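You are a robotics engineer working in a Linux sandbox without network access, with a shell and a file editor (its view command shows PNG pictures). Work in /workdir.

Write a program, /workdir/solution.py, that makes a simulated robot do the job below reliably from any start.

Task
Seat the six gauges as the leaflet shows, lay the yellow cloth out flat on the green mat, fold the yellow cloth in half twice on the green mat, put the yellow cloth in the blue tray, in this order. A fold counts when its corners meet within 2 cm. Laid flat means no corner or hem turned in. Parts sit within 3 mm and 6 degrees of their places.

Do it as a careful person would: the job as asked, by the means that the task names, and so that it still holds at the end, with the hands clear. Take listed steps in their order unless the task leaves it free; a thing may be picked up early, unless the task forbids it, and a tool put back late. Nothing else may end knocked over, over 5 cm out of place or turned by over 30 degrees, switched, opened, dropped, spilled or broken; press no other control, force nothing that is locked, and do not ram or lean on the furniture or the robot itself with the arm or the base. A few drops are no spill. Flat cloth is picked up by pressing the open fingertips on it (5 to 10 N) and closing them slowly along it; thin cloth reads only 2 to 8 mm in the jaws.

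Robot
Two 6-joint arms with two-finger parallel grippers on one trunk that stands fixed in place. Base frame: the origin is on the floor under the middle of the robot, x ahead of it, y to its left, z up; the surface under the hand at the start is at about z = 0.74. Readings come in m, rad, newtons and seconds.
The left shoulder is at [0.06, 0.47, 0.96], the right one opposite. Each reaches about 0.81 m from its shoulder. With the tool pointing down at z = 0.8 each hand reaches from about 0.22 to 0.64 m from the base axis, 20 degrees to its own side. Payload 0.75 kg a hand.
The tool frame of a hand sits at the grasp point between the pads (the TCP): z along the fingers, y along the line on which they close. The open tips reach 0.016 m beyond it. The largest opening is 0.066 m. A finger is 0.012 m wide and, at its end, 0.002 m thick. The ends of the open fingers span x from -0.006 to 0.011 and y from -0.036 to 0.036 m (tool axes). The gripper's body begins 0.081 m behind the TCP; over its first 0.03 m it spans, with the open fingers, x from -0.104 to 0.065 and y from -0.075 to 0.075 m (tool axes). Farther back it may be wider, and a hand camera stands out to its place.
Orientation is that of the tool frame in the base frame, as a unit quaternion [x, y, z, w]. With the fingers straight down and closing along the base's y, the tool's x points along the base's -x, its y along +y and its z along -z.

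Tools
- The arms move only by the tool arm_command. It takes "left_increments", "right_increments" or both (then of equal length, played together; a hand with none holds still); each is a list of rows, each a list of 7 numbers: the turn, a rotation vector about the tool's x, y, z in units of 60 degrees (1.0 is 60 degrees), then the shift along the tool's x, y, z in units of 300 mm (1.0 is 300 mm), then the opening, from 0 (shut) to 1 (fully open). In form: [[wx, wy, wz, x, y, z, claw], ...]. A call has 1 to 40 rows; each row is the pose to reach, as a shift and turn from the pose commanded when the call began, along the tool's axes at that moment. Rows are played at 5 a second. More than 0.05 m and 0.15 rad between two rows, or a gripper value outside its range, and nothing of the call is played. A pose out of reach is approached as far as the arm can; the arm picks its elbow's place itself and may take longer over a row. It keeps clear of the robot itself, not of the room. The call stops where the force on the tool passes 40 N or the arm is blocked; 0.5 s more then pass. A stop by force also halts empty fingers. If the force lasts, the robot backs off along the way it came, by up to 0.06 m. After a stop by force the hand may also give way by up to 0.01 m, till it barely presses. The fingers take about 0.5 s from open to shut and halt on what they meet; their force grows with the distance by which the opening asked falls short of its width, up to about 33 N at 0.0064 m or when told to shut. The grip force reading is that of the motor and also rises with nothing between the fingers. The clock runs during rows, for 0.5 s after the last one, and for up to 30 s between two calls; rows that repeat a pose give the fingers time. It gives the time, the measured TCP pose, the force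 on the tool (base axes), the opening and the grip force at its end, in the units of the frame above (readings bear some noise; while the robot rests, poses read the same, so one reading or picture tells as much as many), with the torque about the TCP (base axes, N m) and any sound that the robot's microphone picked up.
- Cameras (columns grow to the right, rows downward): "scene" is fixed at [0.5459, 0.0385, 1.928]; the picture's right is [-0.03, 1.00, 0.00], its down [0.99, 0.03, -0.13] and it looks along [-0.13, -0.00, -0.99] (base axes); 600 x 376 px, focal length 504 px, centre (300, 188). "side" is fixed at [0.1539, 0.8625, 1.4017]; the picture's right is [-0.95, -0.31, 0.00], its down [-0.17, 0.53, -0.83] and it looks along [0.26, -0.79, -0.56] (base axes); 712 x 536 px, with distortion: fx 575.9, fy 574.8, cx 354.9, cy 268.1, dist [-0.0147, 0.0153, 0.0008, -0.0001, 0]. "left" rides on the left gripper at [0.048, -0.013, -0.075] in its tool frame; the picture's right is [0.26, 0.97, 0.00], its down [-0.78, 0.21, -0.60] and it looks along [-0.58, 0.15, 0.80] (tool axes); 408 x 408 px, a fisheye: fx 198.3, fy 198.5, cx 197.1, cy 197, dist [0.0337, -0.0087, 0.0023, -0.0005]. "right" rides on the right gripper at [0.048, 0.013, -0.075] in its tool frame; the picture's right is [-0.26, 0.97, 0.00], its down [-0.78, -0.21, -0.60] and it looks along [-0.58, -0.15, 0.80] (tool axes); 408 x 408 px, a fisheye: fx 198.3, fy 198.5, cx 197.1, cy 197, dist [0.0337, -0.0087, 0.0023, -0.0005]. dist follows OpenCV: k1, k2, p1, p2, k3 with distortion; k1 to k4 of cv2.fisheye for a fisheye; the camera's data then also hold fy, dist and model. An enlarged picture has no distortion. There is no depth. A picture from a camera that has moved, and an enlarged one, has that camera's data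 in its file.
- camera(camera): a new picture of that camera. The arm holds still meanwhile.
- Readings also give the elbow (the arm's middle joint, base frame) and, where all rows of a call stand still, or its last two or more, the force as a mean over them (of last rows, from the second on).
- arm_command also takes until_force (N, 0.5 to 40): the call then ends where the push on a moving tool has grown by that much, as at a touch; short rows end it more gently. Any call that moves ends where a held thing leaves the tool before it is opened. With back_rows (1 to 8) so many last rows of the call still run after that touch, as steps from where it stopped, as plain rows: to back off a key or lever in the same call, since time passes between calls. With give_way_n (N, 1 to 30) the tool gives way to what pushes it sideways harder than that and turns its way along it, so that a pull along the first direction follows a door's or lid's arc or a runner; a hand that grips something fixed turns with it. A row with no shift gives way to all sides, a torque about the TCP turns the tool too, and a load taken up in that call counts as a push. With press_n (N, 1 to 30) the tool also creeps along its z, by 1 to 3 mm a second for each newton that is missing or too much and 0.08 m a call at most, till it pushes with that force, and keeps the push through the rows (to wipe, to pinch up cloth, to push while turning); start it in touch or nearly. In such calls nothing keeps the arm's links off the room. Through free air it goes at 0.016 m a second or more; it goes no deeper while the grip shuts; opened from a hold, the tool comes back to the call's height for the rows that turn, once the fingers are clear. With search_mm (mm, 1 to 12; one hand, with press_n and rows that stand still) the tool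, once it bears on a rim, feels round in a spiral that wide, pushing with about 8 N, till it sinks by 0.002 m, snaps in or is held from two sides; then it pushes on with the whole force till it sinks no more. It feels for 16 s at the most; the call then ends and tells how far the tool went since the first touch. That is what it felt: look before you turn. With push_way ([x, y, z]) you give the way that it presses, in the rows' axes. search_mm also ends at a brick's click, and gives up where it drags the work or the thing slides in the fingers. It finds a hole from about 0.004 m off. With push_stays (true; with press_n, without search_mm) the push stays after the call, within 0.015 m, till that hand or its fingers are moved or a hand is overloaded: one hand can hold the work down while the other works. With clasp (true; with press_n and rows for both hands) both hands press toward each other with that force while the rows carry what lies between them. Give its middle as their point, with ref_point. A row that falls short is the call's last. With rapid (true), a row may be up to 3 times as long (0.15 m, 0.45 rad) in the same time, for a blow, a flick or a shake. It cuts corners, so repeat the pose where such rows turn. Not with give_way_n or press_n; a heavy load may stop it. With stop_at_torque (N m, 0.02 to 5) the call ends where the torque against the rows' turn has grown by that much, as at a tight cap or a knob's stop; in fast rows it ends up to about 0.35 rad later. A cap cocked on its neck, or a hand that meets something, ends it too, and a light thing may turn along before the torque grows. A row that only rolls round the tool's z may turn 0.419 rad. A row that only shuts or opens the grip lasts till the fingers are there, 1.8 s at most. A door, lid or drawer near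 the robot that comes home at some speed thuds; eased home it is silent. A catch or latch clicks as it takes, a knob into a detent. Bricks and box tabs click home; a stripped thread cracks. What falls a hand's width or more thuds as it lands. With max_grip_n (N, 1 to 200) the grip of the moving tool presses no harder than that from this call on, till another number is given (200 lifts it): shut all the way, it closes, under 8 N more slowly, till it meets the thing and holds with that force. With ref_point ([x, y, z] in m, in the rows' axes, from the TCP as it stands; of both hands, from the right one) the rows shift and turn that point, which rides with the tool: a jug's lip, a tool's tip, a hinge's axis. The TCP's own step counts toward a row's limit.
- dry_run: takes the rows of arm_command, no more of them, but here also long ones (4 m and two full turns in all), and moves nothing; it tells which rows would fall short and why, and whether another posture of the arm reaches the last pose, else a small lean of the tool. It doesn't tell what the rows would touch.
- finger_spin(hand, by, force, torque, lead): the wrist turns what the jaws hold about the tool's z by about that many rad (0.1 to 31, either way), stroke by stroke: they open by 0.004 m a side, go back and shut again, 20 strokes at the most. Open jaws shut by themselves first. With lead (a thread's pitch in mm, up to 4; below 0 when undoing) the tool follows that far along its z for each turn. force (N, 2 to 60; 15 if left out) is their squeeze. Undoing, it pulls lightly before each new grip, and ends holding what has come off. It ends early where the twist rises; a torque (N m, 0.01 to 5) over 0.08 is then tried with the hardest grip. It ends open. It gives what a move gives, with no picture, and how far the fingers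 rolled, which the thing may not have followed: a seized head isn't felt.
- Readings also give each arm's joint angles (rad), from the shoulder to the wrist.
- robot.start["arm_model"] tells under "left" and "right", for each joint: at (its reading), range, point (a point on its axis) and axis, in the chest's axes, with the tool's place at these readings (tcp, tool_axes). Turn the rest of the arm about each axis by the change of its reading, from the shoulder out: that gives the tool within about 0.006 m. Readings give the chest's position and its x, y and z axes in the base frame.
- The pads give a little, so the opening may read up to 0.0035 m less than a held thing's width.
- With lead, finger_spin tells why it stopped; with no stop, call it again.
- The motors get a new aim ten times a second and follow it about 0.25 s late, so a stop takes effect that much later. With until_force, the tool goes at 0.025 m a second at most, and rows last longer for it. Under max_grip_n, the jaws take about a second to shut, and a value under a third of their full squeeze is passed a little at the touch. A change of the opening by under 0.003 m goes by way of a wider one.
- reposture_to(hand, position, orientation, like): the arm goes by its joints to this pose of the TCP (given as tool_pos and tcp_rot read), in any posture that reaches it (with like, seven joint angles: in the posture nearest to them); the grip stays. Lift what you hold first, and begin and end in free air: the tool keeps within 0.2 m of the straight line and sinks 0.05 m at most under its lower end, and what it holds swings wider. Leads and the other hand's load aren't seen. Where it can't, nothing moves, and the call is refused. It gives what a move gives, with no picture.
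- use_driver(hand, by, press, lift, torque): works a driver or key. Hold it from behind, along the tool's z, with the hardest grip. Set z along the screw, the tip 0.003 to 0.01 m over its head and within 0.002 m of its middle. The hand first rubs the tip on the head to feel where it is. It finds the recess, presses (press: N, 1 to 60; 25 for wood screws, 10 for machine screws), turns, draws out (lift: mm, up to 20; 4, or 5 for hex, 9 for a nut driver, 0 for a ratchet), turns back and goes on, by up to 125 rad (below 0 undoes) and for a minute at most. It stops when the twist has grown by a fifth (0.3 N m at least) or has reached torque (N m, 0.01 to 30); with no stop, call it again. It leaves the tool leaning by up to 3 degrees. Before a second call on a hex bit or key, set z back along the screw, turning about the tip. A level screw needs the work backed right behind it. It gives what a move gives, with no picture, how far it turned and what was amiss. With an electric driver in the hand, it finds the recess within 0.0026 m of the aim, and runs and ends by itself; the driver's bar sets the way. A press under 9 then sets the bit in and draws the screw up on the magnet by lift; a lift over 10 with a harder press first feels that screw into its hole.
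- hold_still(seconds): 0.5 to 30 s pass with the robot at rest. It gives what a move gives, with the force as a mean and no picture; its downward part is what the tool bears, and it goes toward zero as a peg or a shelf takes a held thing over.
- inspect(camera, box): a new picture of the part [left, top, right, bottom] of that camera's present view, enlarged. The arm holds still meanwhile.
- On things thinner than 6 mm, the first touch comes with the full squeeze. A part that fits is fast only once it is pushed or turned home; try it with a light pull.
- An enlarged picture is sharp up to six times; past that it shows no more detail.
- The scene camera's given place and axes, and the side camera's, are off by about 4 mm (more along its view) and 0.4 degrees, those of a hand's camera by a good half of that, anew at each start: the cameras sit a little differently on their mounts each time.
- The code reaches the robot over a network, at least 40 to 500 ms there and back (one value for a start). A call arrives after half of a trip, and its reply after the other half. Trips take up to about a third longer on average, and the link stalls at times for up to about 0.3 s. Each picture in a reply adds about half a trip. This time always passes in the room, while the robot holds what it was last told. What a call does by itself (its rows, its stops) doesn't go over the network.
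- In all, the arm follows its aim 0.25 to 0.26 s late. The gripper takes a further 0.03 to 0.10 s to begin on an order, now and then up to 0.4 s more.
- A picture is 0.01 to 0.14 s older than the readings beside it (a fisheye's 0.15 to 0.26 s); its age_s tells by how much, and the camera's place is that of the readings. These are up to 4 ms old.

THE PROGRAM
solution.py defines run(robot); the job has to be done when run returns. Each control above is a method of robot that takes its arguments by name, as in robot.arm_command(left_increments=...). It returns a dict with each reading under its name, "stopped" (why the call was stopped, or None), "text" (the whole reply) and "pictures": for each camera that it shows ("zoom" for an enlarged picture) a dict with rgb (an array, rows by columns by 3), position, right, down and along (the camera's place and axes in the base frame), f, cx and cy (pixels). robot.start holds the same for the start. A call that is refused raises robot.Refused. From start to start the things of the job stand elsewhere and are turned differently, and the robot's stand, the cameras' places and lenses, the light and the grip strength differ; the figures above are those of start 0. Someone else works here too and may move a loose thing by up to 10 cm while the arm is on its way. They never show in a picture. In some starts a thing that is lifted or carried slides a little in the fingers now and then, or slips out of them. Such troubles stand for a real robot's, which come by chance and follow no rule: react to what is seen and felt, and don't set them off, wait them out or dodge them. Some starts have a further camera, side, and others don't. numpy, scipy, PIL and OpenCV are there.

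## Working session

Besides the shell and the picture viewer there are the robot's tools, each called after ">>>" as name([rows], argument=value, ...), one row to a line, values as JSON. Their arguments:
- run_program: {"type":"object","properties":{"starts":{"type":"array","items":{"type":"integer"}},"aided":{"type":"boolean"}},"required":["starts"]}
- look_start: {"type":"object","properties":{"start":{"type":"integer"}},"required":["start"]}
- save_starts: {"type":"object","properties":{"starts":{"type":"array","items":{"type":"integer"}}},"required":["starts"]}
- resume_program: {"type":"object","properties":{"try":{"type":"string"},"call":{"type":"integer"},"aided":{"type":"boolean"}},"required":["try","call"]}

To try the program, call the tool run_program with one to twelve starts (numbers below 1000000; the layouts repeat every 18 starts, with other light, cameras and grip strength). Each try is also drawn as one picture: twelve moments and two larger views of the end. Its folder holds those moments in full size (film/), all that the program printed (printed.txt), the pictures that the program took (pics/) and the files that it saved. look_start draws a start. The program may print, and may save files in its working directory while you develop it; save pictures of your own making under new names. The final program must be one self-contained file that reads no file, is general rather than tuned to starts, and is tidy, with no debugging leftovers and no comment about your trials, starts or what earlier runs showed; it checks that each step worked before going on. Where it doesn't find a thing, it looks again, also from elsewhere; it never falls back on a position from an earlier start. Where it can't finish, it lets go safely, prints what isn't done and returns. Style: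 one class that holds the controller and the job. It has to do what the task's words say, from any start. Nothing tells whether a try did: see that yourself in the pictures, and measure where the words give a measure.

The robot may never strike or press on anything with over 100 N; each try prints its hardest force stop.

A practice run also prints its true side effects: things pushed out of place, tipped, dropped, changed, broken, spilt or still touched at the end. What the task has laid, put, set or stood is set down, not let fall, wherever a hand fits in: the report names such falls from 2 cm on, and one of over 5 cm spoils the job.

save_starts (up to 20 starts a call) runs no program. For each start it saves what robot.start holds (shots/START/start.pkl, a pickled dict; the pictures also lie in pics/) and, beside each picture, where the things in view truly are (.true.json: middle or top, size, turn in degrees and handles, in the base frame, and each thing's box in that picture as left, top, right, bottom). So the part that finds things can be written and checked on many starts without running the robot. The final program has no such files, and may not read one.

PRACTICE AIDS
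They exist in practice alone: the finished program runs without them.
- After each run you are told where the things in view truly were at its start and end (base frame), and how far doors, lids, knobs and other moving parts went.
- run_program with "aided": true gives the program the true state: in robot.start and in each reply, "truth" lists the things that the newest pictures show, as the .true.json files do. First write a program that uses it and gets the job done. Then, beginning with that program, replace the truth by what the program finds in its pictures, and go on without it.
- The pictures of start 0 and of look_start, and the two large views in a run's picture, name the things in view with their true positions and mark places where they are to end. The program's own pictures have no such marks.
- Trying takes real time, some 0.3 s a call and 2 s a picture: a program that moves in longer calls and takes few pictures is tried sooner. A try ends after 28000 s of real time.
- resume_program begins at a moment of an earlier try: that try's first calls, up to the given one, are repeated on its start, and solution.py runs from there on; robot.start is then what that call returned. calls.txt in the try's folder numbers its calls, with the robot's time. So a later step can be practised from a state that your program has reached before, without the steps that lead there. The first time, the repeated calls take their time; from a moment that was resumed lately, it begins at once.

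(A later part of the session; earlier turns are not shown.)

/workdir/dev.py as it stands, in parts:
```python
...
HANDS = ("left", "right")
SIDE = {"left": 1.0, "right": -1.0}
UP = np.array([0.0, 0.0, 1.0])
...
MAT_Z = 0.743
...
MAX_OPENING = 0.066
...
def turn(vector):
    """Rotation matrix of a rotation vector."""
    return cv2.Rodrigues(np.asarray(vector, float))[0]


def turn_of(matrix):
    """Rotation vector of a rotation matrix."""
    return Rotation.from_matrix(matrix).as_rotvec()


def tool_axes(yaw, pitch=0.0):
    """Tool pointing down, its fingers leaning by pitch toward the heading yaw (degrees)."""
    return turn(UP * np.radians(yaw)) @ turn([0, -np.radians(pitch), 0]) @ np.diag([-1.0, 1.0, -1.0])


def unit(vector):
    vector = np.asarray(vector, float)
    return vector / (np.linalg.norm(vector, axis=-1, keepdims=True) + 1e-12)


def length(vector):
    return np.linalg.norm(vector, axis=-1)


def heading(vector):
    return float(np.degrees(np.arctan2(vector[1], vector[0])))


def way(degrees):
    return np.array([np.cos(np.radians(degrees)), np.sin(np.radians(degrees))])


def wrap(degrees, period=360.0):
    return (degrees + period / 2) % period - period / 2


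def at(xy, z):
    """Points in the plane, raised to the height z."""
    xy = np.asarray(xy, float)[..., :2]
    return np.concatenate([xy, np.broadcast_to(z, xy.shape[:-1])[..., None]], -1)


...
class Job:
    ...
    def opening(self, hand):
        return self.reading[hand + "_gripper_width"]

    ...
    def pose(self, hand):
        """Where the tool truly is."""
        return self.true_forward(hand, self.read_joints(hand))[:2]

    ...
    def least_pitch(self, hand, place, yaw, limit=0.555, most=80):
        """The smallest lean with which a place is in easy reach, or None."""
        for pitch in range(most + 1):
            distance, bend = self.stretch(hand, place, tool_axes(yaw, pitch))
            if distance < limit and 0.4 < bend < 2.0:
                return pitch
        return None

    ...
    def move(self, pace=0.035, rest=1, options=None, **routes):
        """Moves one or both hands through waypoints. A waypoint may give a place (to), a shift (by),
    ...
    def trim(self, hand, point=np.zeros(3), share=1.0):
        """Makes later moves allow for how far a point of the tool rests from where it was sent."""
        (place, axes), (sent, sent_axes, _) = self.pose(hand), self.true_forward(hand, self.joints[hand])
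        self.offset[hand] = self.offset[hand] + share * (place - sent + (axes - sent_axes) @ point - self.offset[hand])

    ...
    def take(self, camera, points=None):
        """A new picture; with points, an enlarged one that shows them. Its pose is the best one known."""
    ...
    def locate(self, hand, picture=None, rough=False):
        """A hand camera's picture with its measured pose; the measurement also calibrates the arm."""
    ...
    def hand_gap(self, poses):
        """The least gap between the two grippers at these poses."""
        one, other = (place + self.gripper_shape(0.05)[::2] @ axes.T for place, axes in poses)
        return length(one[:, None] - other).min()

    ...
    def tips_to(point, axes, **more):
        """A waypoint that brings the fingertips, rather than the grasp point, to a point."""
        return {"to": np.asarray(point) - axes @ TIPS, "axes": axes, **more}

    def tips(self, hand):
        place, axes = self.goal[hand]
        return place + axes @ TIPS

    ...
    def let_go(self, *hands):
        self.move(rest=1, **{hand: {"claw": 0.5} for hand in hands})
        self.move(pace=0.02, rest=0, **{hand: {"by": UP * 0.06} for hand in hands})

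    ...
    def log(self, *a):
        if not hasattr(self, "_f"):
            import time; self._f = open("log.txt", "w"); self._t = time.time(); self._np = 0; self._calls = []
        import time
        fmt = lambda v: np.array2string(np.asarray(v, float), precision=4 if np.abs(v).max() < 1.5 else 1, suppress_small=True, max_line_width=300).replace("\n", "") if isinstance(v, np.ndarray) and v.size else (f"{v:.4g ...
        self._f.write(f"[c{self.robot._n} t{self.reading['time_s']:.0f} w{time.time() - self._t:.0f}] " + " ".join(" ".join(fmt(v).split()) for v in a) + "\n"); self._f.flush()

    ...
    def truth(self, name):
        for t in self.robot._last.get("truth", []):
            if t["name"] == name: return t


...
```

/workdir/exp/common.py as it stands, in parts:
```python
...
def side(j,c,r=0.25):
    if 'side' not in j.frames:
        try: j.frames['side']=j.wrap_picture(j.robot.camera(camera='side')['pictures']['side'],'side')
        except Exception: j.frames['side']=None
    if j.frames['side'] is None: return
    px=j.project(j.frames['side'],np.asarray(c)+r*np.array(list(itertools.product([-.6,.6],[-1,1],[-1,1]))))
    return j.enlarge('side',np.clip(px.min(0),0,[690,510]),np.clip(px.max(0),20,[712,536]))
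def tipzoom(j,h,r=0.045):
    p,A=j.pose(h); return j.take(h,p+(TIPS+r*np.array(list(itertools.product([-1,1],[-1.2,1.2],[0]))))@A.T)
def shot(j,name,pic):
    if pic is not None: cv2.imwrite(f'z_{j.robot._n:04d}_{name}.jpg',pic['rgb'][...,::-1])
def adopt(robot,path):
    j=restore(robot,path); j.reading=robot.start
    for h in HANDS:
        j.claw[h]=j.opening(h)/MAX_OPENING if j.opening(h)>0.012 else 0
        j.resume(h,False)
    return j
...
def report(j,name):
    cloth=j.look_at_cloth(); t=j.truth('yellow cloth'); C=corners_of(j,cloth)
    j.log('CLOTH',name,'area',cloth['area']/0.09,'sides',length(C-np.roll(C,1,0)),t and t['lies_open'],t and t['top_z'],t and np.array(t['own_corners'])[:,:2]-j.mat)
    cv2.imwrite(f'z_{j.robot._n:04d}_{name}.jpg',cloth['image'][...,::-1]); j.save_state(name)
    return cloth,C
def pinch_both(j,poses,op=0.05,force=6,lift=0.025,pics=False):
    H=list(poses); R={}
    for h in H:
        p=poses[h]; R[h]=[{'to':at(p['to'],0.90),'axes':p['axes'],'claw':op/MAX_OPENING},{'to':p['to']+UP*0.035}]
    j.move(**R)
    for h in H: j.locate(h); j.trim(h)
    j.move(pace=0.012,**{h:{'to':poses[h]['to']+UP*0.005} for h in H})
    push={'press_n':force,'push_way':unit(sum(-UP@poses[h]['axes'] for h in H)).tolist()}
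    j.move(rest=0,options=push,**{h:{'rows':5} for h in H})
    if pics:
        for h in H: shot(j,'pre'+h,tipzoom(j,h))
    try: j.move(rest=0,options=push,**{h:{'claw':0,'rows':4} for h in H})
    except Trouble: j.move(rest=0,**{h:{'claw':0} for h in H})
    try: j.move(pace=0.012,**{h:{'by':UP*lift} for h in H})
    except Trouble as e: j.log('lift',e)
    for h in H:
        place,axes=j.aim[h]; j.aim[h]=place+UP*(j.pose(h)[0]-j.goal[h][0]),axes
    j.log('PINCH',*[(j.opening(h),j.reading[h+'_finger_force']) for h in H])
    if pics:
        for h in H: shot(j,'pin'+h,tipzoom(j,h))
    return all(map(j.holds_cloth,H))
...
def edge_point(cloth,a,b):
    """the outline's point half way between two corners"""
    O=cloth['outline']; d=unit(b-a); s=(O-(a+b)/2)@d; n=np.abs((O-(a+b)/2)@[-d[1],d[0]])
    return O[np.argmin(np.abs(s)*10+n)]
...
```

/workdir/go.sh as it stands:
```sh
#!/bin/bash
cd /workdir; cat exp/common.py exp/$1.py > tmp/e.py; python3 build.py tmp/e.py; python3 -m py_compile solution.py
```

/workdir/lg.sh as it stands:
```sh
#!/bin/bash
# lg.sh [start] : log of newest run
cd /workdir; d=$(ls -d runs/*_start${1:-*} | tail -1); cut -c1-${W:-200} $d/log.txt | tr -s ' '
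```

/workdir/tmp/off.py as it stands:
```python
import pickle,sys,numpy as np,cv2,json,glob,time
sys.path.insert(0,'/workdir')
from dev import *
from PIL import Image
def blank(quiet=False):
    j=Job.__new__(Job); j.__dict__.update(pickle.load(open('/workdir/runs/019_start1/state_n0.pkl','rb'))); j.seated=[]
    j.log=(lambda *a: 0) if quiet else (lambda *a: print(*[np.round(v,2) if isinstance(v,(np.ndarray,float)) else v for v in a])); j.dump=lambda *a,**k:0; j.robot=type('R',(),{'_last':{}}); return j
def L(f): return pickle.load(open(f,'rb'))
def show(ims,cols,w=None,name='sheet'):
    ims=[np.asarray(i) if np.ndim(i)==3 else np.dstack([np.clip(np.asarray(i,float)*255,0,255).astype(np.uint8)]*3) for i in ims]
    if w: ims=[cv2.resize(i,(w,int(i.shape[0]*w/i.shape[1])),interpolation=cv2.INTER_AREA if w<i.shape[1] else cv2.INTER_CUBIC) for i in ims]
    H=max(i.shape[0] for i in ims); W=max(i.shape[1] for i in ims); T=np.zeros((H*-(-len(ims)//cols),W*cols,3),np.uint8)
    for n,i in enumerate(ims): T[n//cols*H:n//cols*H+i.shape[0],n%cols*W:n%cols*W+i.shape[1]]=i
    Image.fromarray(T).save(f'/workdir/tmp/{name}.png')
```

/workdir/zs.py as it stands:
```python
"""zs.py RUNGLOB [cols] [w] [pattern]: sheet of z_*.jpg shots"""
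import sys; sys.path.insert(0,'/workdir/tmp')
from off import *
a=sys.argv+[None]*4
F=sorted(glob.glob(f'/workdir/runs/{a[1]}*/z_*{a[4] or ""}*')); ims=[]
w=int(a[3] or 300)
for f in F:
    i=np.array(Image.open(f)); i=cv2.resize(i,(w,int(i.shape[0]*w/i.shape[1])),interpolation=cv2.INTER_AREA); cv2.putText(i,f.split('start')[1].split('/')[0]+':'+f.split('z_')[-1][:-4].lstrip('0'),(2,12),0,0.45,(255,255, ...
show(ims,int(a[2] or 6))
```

View /workdir/tmp/sheet.png

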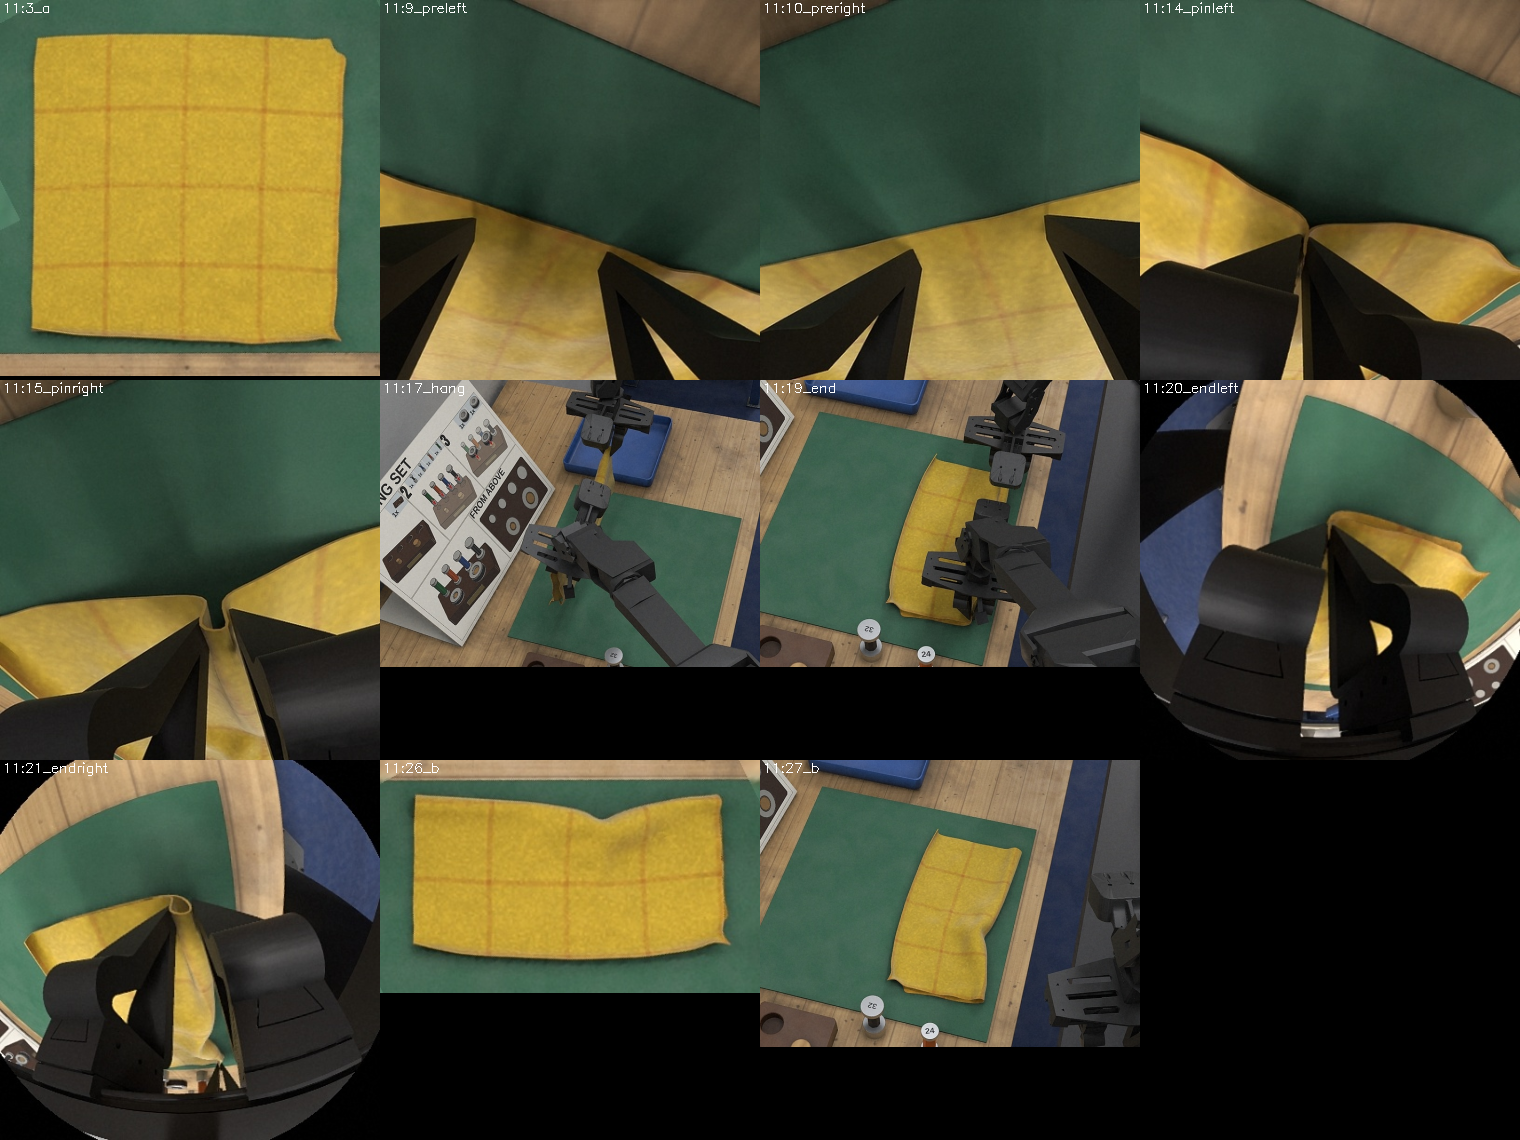

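```bash
cd /workdir && python3 - <<'EOF'
s=open('exp/common.py').read()
s=s.replace("""    try: j.move(rest=0,options=push,**{h:{'claw':0,'rows':4} for h in H})
""","""    try: j.move(rest=0,**{h:{'claw':0,'rows':3} for h in H})
""")
s+='''
def dfold2(j,cloth,C,ins=0.022,op=0.05,axis=45,pics=False):
    m=j.mat; near,far=edge_point(cloth,C[0],C[1]),edge_point(cloth,C[2],C[3]); d=unit(near-far)
    A,B=far+ins*d,near-ins*d; P={}; Y={}; turned=wrap(heading(A-B)-90)
    for h,p in (('left',A),('right',B)):
        Y[h]=heading(A-B)-SIDE[h]*axis
        pitch=max(30,j.least_pitch(h,at(p,0.755),Y[h])); P[h]=j.tips_to(at(p,MAT_Z),tool_axes(Y[h],pitch)); j.log('plan',h,Y[h],pitch)
    j.log('gap',j.hand_gap([(P[h]['to'],P[h]['axes']) for h in HANDS]))
    if not pinch_both(j,P,op,pics=pics): j.let_go(*HANDS); return None
    L,R=j.tips('left'),j.tips('right'); mid=(L+R)/2; span=length(L-R)-0.002
    W=lambda dy,z: {h:{'to':P[h]['to']+[0,dy,z-MAT_Z]} for h in HANDS}
    R=lambda *w: {h:[x[h] for x in w] for h in HANDS}
    j.move(pace=0.025,rest=3,**R(W(0,0.9),W(0.08,0.925)))
    if pics: shot(j,'hang',side(j,mid+[0,0.08,0.08],0.18))
    j.move(pace=0.02,rest=1,**R(W(0.05,0.89),W(-0.01,0.84),W(-0.07,0.78),W(-0.11,0.756)))
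    if pics:
        shot(j,'end',side(j,mid,0.15))
        for h in HANDS: shot(j,'end'+h,j.take(h))
    j.let_go(*HANDS)
'''
open('exp/common.py','w').write(s)
EOF
cat > exp/e18.py <<'EOF'
def run(robot):
    j=adopt(robot,'/workdir/runs/039_start11/state_b.pkl')
    cloth,C=report(j,'a'); m=j.mat
    dfold2(j,cloth,C,pics=True)
    cloth,C=report(j,'b'); shot(j,'b',side(j,at(cloth['middle'],0.75),0.12))
EOF
./go.sh e18
```

```text
(no output)
```

>>> resume_program(try="039_start11", call=151, aided=true)

```text
start 11: the program crashed; ended at 231 s after 3 calls; force stops 0; side effects: none; picture: runs/040_start11/film.png
truly, at the start (base frame, m): green plug gauge middle [0.415, 0.409, 0.778], turned 58.0 degrees; orange plug gauge middle [0.345, 0.155, 0.778], turned -159.0 degrees; blue plug gauge middle [0.331, 0.231, 0.778], turned 63.0 degrees; black plug gauge middle [0.43, 0.14, 0.778], turned 1.0 degrees; small ring gauge middle [0.335, 0.406, 0.748], turned -140.0 degrees; large ring gauge middle [0.422, 0.241, 0.75], turned 90.0 degrees; yellow cloth middle [0.362, -0.429, 0.763], its own corners [[0.284, -0.436, 0.756], [0.348, -0.496, 0.742], [0.31, -0.474, 0.768], [0.378, -0.315, 0.741]], 20% lying open; green mat top [0.461, -0.08, 0.743], turned 90.0 degrees; cloth tray top [0.586, -0.415, 0.744], turned -90.0 degrees; gauge stand middle [0.536, 0.255, 0.762], turned -90.0 degrees; blue tray middle [0.586, -0.415, 0.755], turned -90.0 degrees
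truly, at the end (base frame, m): green plug gauge middle [0.415, 0.409, 0.778], turned 58.0 degrees; orange plug gauge middle [0.345, 0.155, 0.778], turned -159.0 degrees; blue plug gauge middle [0.331, 0.231, 0.778], turned 63.0 degrees; black plug gauge middle [0.43, 0.14, 0.778], turned 1.0 degrees; small ring gauge middle [0.335, 0.406, 0.748], turned -140.0 degrees; large ring gauge middle [0.422, 0.241, 0.75], turned 90.0 degrees; yellow cloth middle [0.364, -0.076, 0.747], its own corners [[0.431, 0.071, 0.761], [0.405, 0.058, 0.746], [0.417, -0.221, 0.744], [0.428, -0.224, 0.76]], 50% lying open; green mat top [0.461, -0.08, 0.743], turned 90.0 degrees; cloth tray top [0.586, -0.415, 0.744], turned -90.0 degrees; gauge stand middle [0.536, 0.255, 0.762], turned -90.0 degrees; leaflet middle [0.802, -0.054, 0.873], turned -95.0 degrees; blue tray middle [0.586, -0.415, 0.755], turned -90.0 degrees
Traceback (most recent call last):
  File "solution.py", line 1597, in run
    dfold2(j,cloth,C,pics=True)
    ~~~~~~^^^^^^^^^^^^^^^^^^^^^
  File "solution.py", line 1583, in dfold2
    if not pinch_both(j,P,op,pics=pics): j.let_go(*HANDS); return None
           ~~~~~~~~~~^^^^^^^^^^^^^^^^^^
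  File "solution.py", line 1474, in pinch_both
    j.move(**R)
    ~~~~~~^^^^^
  File "solution.py", line 294, in move
    self.play(aims, rest, options or {})
    ~~~~~~~~~^^^^^^^^^^^^^^^^^^^^^^^^^^^
  File "solution.py", line 325, in play
    raise Trouble(self.reading["stopped"] or "a pose is out of reach")
<run_path>.Trouble: a pose is out of reach
```

```bash
cd /workdir && W=250 ./lg.sh | grep -v -e locate -e dump -e tray -e STATE | head -14;  W=330 ./lg.sh | grep CLOTH; python3 zs.py 040 4 380
```

```text
[c2 t227 w1] CLOTH a area 0.481 sides [0.14 0.2888 0.1412 0.2989] 0.5 0.769 [[-0.0289 0.1503] [-0.0549 0.1373] [-0.0429 -0.1417] [-0.0319 -0.1447]]
[c2 t227 w1] plan left -43.6 31
[c2 t227 w1] plan right 46.4 30
[c2 t227 w1] gap 0.009204
[c3 t231 w2] mv 18 l:[0.399,-0.055,0.912] e[-16.6,13.8,119.3] F[-12,21,-1] w50.5 g0.2 r:[0.299,-0.089,0.908] e[-14.6,-9.1,115.4] F[-7,-12,2] w49.8 g0.0 left hand out of reach, approached as far as the arm can: row 13 (row 13: the arm would meet the o
[c2 t227 w1] CLOTH a area 0.481 sides [0.14 0.2888 0.1412 0.2989] 0.5 0.769 [[-0.0289 0.1503] [-0.0549 0.1373] [-0.0429 -0.1417] [-0.0319 -0.1447]]
```

View /workdir/tmp/sheet.png

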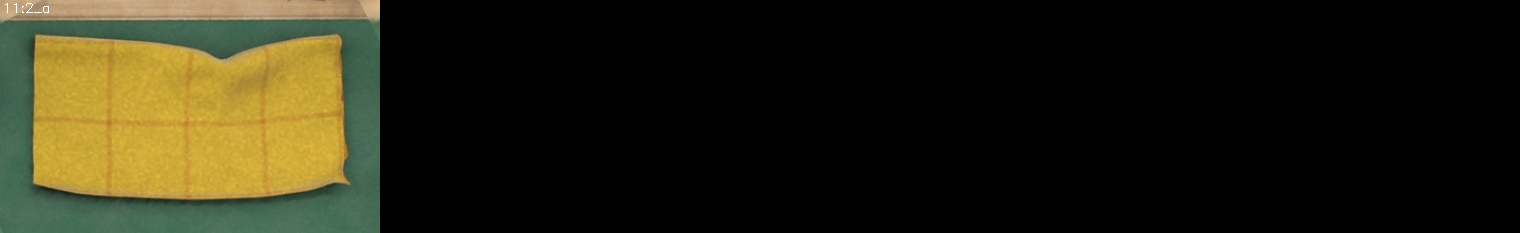

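```bash
cd /workdir && cat >> exp/common.py <<'EOF'
def dry(j,*steps):
    call={}
    for h in steps[0]:
        p,A=j.aim[h]; call[h+'_increments']=[np.r_[turn_of(A.T@s[h]['axes'])/(np.pi/3),(s[h]['to']-p)@A/0.3,s[h].get('claw',0.8)].tolist() for s in steps]
    return j.robot.dry_run(**call)
EOF
cat > exp/e19.py <<'EOF'
def run(robot):
    j=adopt(robot,'/workdir/runs/039_start11/state_b.pkl')
    first=True
    for name,tau,yl,yr in (('nat',0,-90,90),('nat70',0,-70,70),('t30',30,-60,120),('t30b',30,-60,100),('t90d',-90,-45,45),('t90e',-90,-90,90),('t90f',-90,-60,30)):
      for pitch in (25,32,40):
        out=[]
        for sep in (0.16,0.14,0.125,0.11,0.095,0.08):
            c=np.array([0.42,-0.03]); mk=lambda sep,z:{h:j.tips_to(at(c+way(90+tau)*SIDE[h]*sep/2+[0,SIDE[h]*(z>0.8)*0.1],z),tool_axes(y,pitch)) for h,y in zip(HANDS,(yl,yr))}
            P=mk(sep,0.76); r=dry(j,mk(sep,0.9),P); t=r['text']
            if first or ('meet' in t and first is False): j.log(t); first=False if first else None
            out.append(f"{sep}:{j.hand_gap([(P[h]['to'],P[h]['axes']) for h in HANDS])*1e3:.0f}{'X' if 'meet' in t else '?' if 'short' in t or 'out of reach' in t else ''}")
        j.log(name,pitch,*out)
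EOF
./go.sh e19
```

```text
(no output)
```

>>> resume_program(try="039_start11", call=151, aided=true)

```text
start 11: the program ran to its end; ended at 239 s after 126 calls; force stops 0; side effects: none; picture: runs/041_start11/film.png
truly, at the start (base frame, m): green plug gauge middle [0.415, 0.409, 0.778], turned 58.0 degrees; orange plug gauge middle [0.345, 0.155, 0.778], turned -159.0 degrees; blue plug gauge middle [0.331, 0.231, 0.778], turned 63.0 degrees; black plug gauge middle [0.43, 0.14, 0.778], turned 1.0 degrees; small ring gauge middle [0.335, 0.406, 0.748], turned -140.0 degrees; large ring gauge middle [0.422, 0.241, 0.75], turned 90.0 degrees; yellow cloth middle [0.362, -0.429, 0.763], its own corners [[0.284, -0.436, 0.756], [0.348, -0.496, 0.742], [0.31, -0.474, 0.768], [0.378, -0.315, 0.741]], 20% lying open; green mat top [0.461, -0.08, 0.743], turned 90.0 degrees; cloth tray top [0.586, -0.415, 0.744], turned -90.0 degrees; gauge stand middle [0.536, 0.255, 0.762], turned -90.0 degrees; blue tray middle [0.586, -0.415, 0.755], turned -90.0 degrees
truly, at the end (base frame, m): green plug gauge middle [0.415, 0.409, 0.778], turned 58.0 degrees; orange plug gauge middle [0.345, 0.155, 0.778], turned -159.0 degrees; blue plug gauge middle [0.331, 0.231, 0.778], turned 63.0 degrees; black plug gauge middle [0.43, 0.14, 0.778], turned 1.0 degrees; small ring gauge middle [0.335, 0.406, 0.748], turned -140.0 degrees; large ring gauge middle [0.422, 0.241, 0.75], turned 90.0 degrees; yellow cloth middle [0.364, -0.076, 0.747], its own corners [[0.431, 0.071, 0.761], [0.405, 0.058, 0.746], [0.417, -0.221, 0.744], [0.428, -0.224, 0.76]], 50% lying open; green mat top [0.461, -0.08, 0.743], turned 90.0 degrees; cloth tray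 top [0.586, -0.415, 0.744], turned -90.0 degrees
```

```bash
cd /workdir && W=500 ./lg.sh
```

```text
[c1 t227 w0] every row is in reach
[c6 t227 w1] nat 25 0.16:51 0.14:31 0.125:16 0.11:1 0.095:9 0.08:7
[c12 t227 w2] nat 32 0.16:88 0.14:68 0.125:53 0.11:38 0.095:23 0.08:8
[c18 t227 w2] nat 40 0.16:131 0.14:111 0.125:96 0.11:81 0.095:66 0.08:51
[c24 t227 w3] nat70 25 0.16:40 0.14:20 0.125:5 0.11:7 0.095:8 0.08:6
[c30 t227 w4] nat70 32 0.16:75 0.14:55 0.125:40 0.11:25 0.095:10 0.08:5
[c36 t227 w5] nat70 40 0.16:116 0.14:96 0.125:81 0.11:66 0.095:51 0.08:36
[c42 t227 w6] t30 25 0.16:51 0.14:31 0.125:16 0.11:1 0.095:9 0.08:7
[c48 t227 w7] t30 32 0.16:88 0.14:68 0.125:53 0.11:38 0.095:23 0.08:8
[c54 t227 w7] t30 40 0.16:131 0.14:111 0.125:96 0.11:81 0.095:66 0.08:51
[c60 t227 w8] t30b 25 0.16:46 0.14:26 0.125:12 0.11:7 0.095:10 0.08:11
[c66 t227 w9] t30b 32 0.16:82 0.14:62 0.125:48 0.11:33 0.095:20 0.08:11
[c72 t227 w10] t30b 40 0.16:124 0.14:104 0.125:89 0.11:74 0.095:59 0.08:44
[c76 t227 w10] left hand would fall short: row 2 (row 2: the arm would meet the other arm; short by 0.008 m and 0.0 rad; another posture of the arm reaches the last pose)
[c78 t227 w11] t90d 25 0.16:32 0.14:25 0.125:17 0.11:6X 0.095:8X 0.08:1X
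[c84 t227 w12] t90d 32 0.16:42 0.14:30 0.125:24 0.11:16 0.095:9 0.08:5X
[c90 t227 w13] t90d 40 0.16:47 0.14:35 0.125:29 0.11:24 0.095:11 0.08:7
[c96 t227 w14] t90e 25 0.16:12 0.14:11 0.125:10 0.11:6 0.095:3 0.08:4
[c102 t227 w14] t90e 32 0.16:32 0.14:32 0.125:27 0.11:19 0.095:11 0.08:6
[c108 t227 w15] t90e 40 0.16:57 0.14:50 0.125:40 0.11:29 0.095:19 0.08:9
[c114 t227 w16] t90f 25 0.16:54 0.14:39 0.125:25 0.11:12 0.095:11 0.08:2
[c120 t227 w17] t90f 32 0.16:70 0.14:54 0.125:42 0.11:29 0.095:16 0.08:8
[c126 t227 w18] t90f 40 0.16:74 0.14:56 0.125:43 0.11:30 0.095:21 0.08:8
```

```bash
cd /workdir && python3 - <<'EOF'
s=open('exp/common.py').read()
s=s.replace("def dfold2(j,cloth,C,ins=0.022,op=0.05,axis=45,pics=False):","def dfold2(j,cloth,C,ins=(0.014,0.011),op=0.05,axis=(60,15),pics=False):")
s=s.replace("A,B=far+ins*d,near-ins*d; P={}","A,B=far+ins[0]*d,near-ins[1]*d; P={}")
s=s.replace("Y[h]=heading(A-B)-SIDE[h]*axis\n        pitch=max(30,","Y[h]=heading(A-B)-SIDE[h]*axis[h=='right']\n        pitch=max(33,")
open('exp/common.py','w').write(s)
EOF
./go.sh e18
```

```text
(no output)
```

>>> resume_program(try="039_start11", call=151, aided=true)

```text
start 11: the program ran to its end; ended at 260 s after 25 calls; force stops 0; side effects: none; picture: runs/042_start11/film.png
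truly, at the start (base frame, m): green plug gauge middle [0.415, 0.409, 0.778], turned 58.0 degrees; orange plug gauge middle [0.345, 0.155, 0.778], turned -159.0 degrees; blue plug gauge middle [0.331, 0.231, 0.778], turned 63.0 degrees; black plug gauge middle [0.43, 0.14, 0.778], turned 1.0 degrees; small ring gauge middle [0.335, 0.406, 0.748], turned -140.0 degrees; large ring gauge middle [0.422, 0.241, 0.75], turned 90.0 degrees; yellow cloth middle [0.362, -0.429, 0.763], its own corners [[0.284, -0.436, 0.756], [0.348, -0.496, 0.742], [0.31, -0.474, 0.768], [0.378, -0.315, 0.741]], 20% lying open; green mat top [0.461, -0.08, 0.743], turned 90.0 degrees; cloth tray top [0.586, -0.415, 0.744], turned -90.0 degrees; gauge stand middle [0.536, 0.255, 0.762], turned -90.0 degrees; blue tray middle [0.586, -0.415, 0.755], turned -90.0 degrees
truly, at the end (base frame, m): green plug gauge middle [0.415, 0.409, 0.778], turned 58.0 degrees; orange plug gauge middle [0.345, 0.155, 0.778], turned -159.0 degrees; blue plug gauge middle [0.331, 0.231, 0.778], turned 63.0 degrees; black plug gauge middle [0.43, 0.14, 0.778], turned 1.0 degrees; small ring gauge middle [0.335, 0.406, 0.748], turned -140.0 degrees; large ring gauge middle [0.422, 0.241, 0.75], turned 90.0 degrees; yellow cloth middle [0.326, -0.113, 0.757], its own corners [[0.445, -0.061, 0.754], [0.267, -0.03, 0.753], [0.251, -0.045, 0.743], [0.437, -0.101, 0.744]], 31% lying open; green mat top [0.461, -0.08, 0.743], turned 90.0 degrees; cloth tray top [0.586, -0.415, 0.744], turned -90.0 degrees
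```

```bash
cd /workdir && W=250 ./lg.sh | grep -v -e locate -e dump -e tray -e STATE | head -14;  W=330 ./lg.sh | grep CLOTH; python3 zs.py 042 4 380
```

```text
[c2 t227 w0] CLOTH a area 0.4811 sides [0.14 0.2889 0.1412 0.2988] 0.5 0.769 [[-0.0289 0.1503] [-0.0549 0.1373] [-0.0429 -0.1417] [-0.0319 -0.1447]]
[c2 t227 w1] plan left -58.75 33
[c2 t227 w1] plan right 16.25 33
[c2 t227 w1] gap 0.03298
[c3 t232 w3] mv 18 l:[0.42,-0.069,0.794] e[-4.1,-1.4,1.7] F[1,0,6] w50.5 g0.2 r:[0.295,-0.077,0.793] e[-5.1,1.0,0.7] F[1,3,6] w49.8 g0.0
[c6 t234 w6] mv 4 l:[0.422,-0.069,0.764] e[-1.9,-1.4,1.7] F[-12,17,7] w50.5 g0.2 r:[0.301,-0.076,0.765] e[0.9,1.4,2.9] F[-6,-11,9] w50.2 g0.1
[c7 t236 w10] mv 5 l:[0.425,-0.072,0.764] e[0.2,-4.7,1.1] F[-12,18,12] w50.5 g0.0 r:[0.303,-0.075,0.764] e[2.5,3.1,1.5] F[-6,-14,13] w50.5 g1.6 {'press_n': 6, 'push_way': [0.5446390350147547, 0.0, 0.8386705679450047]}
[c10 t238 w17] mv 3 l:[0.421,-0.076,0.764] e[-3.6,-9.3,1.2] F[1,-5,9] w2.7 g20.3 r:[0.307,-0.076,0.764] e[6.8,1.6,1.1] F[0,-13,10] w2.3 g13.9
[c11 t240 w20] mv 4 l:[0.416,-0.069,0.775] e[-8.4,-2.3,-12.9] F[10,-21,-10] w2.7 g20.2 r:[0.305,-0.079,0.781] e[4.9,-1.5,-6.8] F[8,12,-12] w2.3 g14.6
[c11 t240 w20] PINCH (0.0027, 20.2) (0.0023, 14.6)
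[c14 t243 w29] mv 13 l:[0.419,0.01,0.942] e[-5.8,-2.6,2.6] F[9,-19,-1] w2.7 g20.3 r:[0.308,-0.003,0.945] e[7.9,-4.8,5.1] F[0,-17,-3] w2.3 g14.0
[c16 t247 w37] mv 16 l:[0.393,-0.134,0.771] e[-6.5,-2.5,0.7] F[-8,14,6] w2.7 g20.1 r:[0.302,-0.187,0.773] e[1.5,1.1,2.9] F[1,5,4] w2.3 g14.2
[c20 t254 w48] mv 2 l:[0.394,-0.134,0.771] e[-5.0,-2.4,0.5] F[-10,19,5] w33.4 g0.0 r:[0.302,-0.185,0.774] e[1.9,2.5,3.4] F[1,0,1] w33.1 g0.0
[c21 t256 w50] mv 4 l:[0.396,-0.134,0.836] e[-3.0,-3.3,5.3] F[3,-7,-7] w33.4 g0.1 r:[0.301,-0.188,0.829] e[0.1,0.2,-1.3] F[0,-1,-9] w33.1 g0.1
[c2 t227 w0] CLOTH a area 0.4811 sides [0.14 0.2889 0.1412 0.2988] 0.5 0.769 [[-0.0289 0.1503] [-0.0549 0.1373] [-0.0429 -0.1417] [-0.0319 -0.1447]]
[c24 t260 w53] CLOTH b area 0.2981 sides [0.1971 0.146 0.1623 0.1161] 0.31 0.789 [[-0.0149 0.0183] [-0.1929 0.0493] [-0.2089 0.0343] [-0.0229 -0.0217]]
```

View /workdir/tmp/sheet.png

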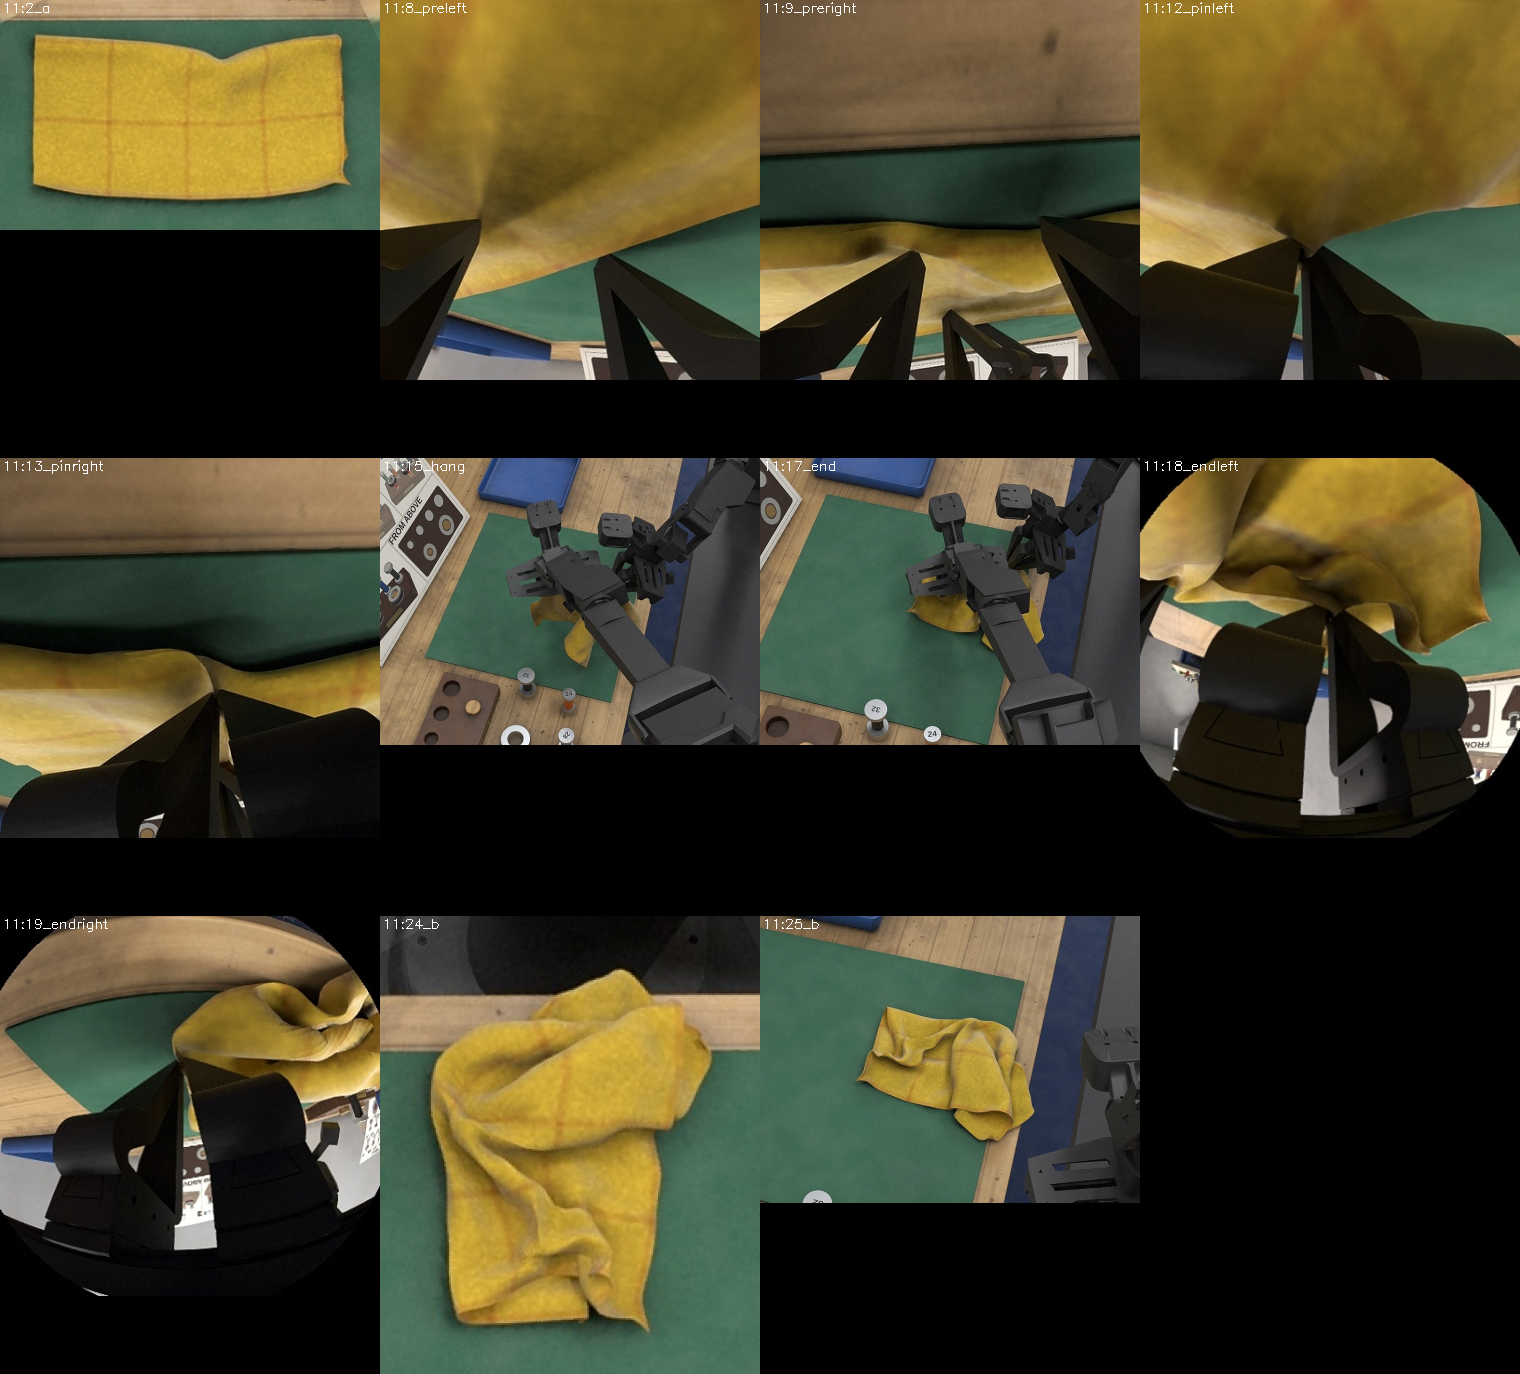

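```bash
cd /workdir && cat >> exp/common.py <<'EOF'
def hem_pose(j,h,hem,out,yaw,pitch,op,tilt,lead=0.006):
    """outer fingertip on the mat, lead outside the hem"""
    o=at(way(out),0); A=turn(np.cross(UP,o)*np.radians(tilt))@tool_axes(yaw,pitch)
    y=A[:,1]*np.sign(A[:,1]@o)
    return j.tips_to(at(hem,MAT_Z)+lead*o-y*op/2,A),y
def pinch_hems(j,P,Y,op,force,shift,pics=False):
    H=list(P)
    j.move(**{h:[{'to':at(P[h]['to'],0.90),'axes':P[h]['axes'],'claw':op/MAX_OPENING},{'to':P[h]['to']+UP*0.035}] for h in H})
    for h in H: j.locate(h); j.trim(h)
    j.move(pace=0.012,**{h:{'to':P[h]['to']+UP*0.005} for h in H})
    j.move(rest=0,options={'press_n':force,'push_way':unit(sum(-UP@P[h]['axes'] for h in H)).tolist()},**{h:{'rows':5} for h in H})
    for h in H: j.log('roterr',h,np.degrees(turn_of(j.pose(h)[1]@P[h]['axes'].T)))
    if pics:
        for h in H: shot(j,'pre'+h,tipzoom(j,h))
    end={h:j.goal[h][0]-at(Y[h],0)*op/2*shift[h]+UP*Y[h][2]*op/2 for h in H}
    try: j.move(rest=0,**{h:{'claw':0,'rows':6,'to':end[h]} for h in H})
    except Trouble: j.move(rest=0,**{h:{'claw':0} for h in H})
    j.move(rest=0,**{h:{'claw':0} for h in H})
    if pics:
        for h in H: shot(j,'shut'+h,tipzoom(j,h))
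    try: j.move(pace=0.012,**{h:{'by':UP*0.045} for h in H})
    except Trouble as e: j.log('lift',e)
    for h in H:
        place,axes=j.aim[h]; j.aim[h]=place+UP*(j.pose(h)[0]-j.goal[h][0]),axes
    j.log('PINCH',*[(j.opening(h),j.reading[h+'_finger_force']) for h in H])
    if pics:
        for h in H: shot(j,'pin'+h,tipzoom(j,h))
    return all(map(j.holds_cloth,H))
EOF
cat > exp/e20.py <<'EOF'
def run(robot):
    j=adopt(robot,'/workdir/runs/039_start11/state_b.pkl')
    cloth,C=report(j,'a'); m=j.mat; op=0.05; P={};Y={}
    for h,a,b,tilt in (('left',C[3],C[0],6),('right',C[2],C[1],12)):
        P[h],Y[h]=hem_pose(j,h,a+0.035*unit(b-a),90*SIDE[h],0,25,op,tilt)
    pinch_hems(j,P,Y,op,7,{'left':1,'right':1},True)
    j.take('scene'); j.log('T',np.array(j.truth('yellow cloth')['own_corners'])-at(m,0))
    shot(j,'s',side(j,at(cloth['middle'],0.76),0.15))
EOF
./go.sh e20
```

```text
(no output)
```

>>> resume_program(try="039_start11", call=151, aided=true)

```text
start 11: the program ran to its end; ended at 240 s after 18 calls; force stops 0; side effects: gauge cloth is still touched; picture: runs/043_start11/film.png
truly, at the start (base frame, m): green plug gauge middle [0.415, 0.409, 0.778], turned 58.0 degrees; orange plug gauge middle [0.345, 0.155, 0.778], turned -159.0 degrees; blue plug gauge middle [0.331, 0.231, 0.778], turned 63.0 degrees; black plug gauge middle [0.43, 0.14, 0.778], turned 1.0 degrees; small ring gauge middle [0.335, 0.406, 0.748], turned -140.0 degrees; large ring gauge middle [0.422, 0.241, 0.75], turned 90.0 degrees; yellow cloth middle [0.362, -0.429, 0.763], its own corners [[0.284, -0.436, 0.756], [0.348, -0.496, 0.742], [0.31, -0.474, 0.768], [0.378, -0.315, 0.741]], 20% lying open; green mat top [0.461, -0.08, 0.743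], turned 90.0 degrees; cloth tray top [0.586, -0.415, 0.744], turned -90.0 degrees; gauge stand middle [0.536, 0.255, 0.762], turned -90.0 degrees; blue tray middle [0.586, -0.415, 0.755], turned -90.0 degrees
truly, at the end (base frame, m): green plug gauge middle [0.415, 0.409, 0.778], turned 58.0 degrees; orange plug gauge middle [0.345, 0.155, 0.778], turned -159.0 degrees; blue plug gauge middle [0.331, 0.231, 0.778], turned 63.0 degrees; black plug gauge middle [0.43, 0.14, 0.778], turned 1.0 degrees; small ring gauge middle [0.335, 0.406, 0.748], turned -140.0 degrees; large ring gauge middle [0.422, 0.241, 0.75], turned 90.0 degrees; yellow cloth middle [0.366, -0.076, 0.761], its own corners [[0.414, 0.028, 0.819], [0.402, 0.037, 0.792], [0.416, -0.181, 0.785], [0.404, -0.184, 0.813]], 40% lying open; green mat top [0.461, -0.08, 0.743], turned 90.0 degrees; cloth tray top [0.586, -0.415, 0.744], turned -90.0 degrees; gauge stand middle [0.536, 0.255, 0.762], turned -90.0 degrees; blue tray middle [0.586, -0.415, 0.755], turned -90.0 degrees; leaflet middle [0.802, -0.054, 0.873], turned -95.0 degrees
```

```bash
cd /workdir && W=190 ./lg.sh | grep -v -e locate -e dump -e tray -e STATE | head -14; python3 zs.py 043 4 380
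```

```text
[c2 t227 w1] CLOTH a area 0.4811 sides [0.14 0.2889 0.1412 0.2988] 0.5 0.769 [[-0.0289 0.1503] [-0.0549 0.1373] [-0.0429 -0.1417] [-0.0319 -0.1447]]
[c3 t231 w3] mv 15 l:[0.383,0.056,0.801] e[-3.6,-1.1,5.2] F[2,-2,6] w50.5 g0.2 r:[0.379,-0.204,0.797] e[-7.1,2.5,-1.4] F[1,2,5] w49.8 g0.0
[c6 t233 w8] mv 4 l:[0.385,0.056,0.766] e[-1.1,-1.2,-0.2] F[-7,10,6] w50.5 g0.2 r:[0.387,-0.206,0.77] e[0.3,0.3,1.3] F[-9,-6,8] w49.8 g0.1
[c7 t235 w11] mv 5 l:[0.386,0.055,0.764] e[-0.7,-2.3,-1.8] F[-13,18,16] w52.4 g3.5 r:[0.388,-0.205,0.767] e[1.9,2.0,-1.0] F[-8,-6,9] w49.8 g0.1 {'press_n': 7, 'push_way': [0.4220390781006877
[c7 t235 w11] roterr left [-0.6024 0.2642 0.0159]
[c7 t235 w11] roterr right [ 0.74 -0.2469 0.5991]
[c10 t237 w19] mv 6 l:[0.39,0.033,0.762] e[3.5,1.0,-1.3] F[-8,20,10] w8.0 g2.3 r:[0.389,-0.183,0.764] e[2.5,-1.0,0.8] F[-9,-14,11] w8.4 g9.1
[c11 t238 w22] mv 1 l:[0.39,0.033,0.762] e[3.5,0.8,-1.3] F[-8,18,10] w8.0 g2.7 r:[0.389,-0.183,0.764] e[2.5,-0.6,0.9] F[-8,-14,11] w8.4 g8.1
[c14 t240 w31] mv 5 l:[0.385,0.031,0.798] e[-1.3,-1.0,-10.4] F[1,-1,-9] w4.6 g18.7 r:[0.387,-0.18,0.805] e[0.4,1.8,-3.5] F[5,4,-10] w5.3 g1.9
[c14 t240 w31] PINCH (0.0046, 18.7) (0.0053, 1.9)
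[c17 t240 w34] T [[-0.0459 0.1073 0.819 ] [-0.0579 0.1163 0.791 ] [-0.0439 -0.1017 0.785 ] [-0.0559 -0.1047 0.813 ]]
```

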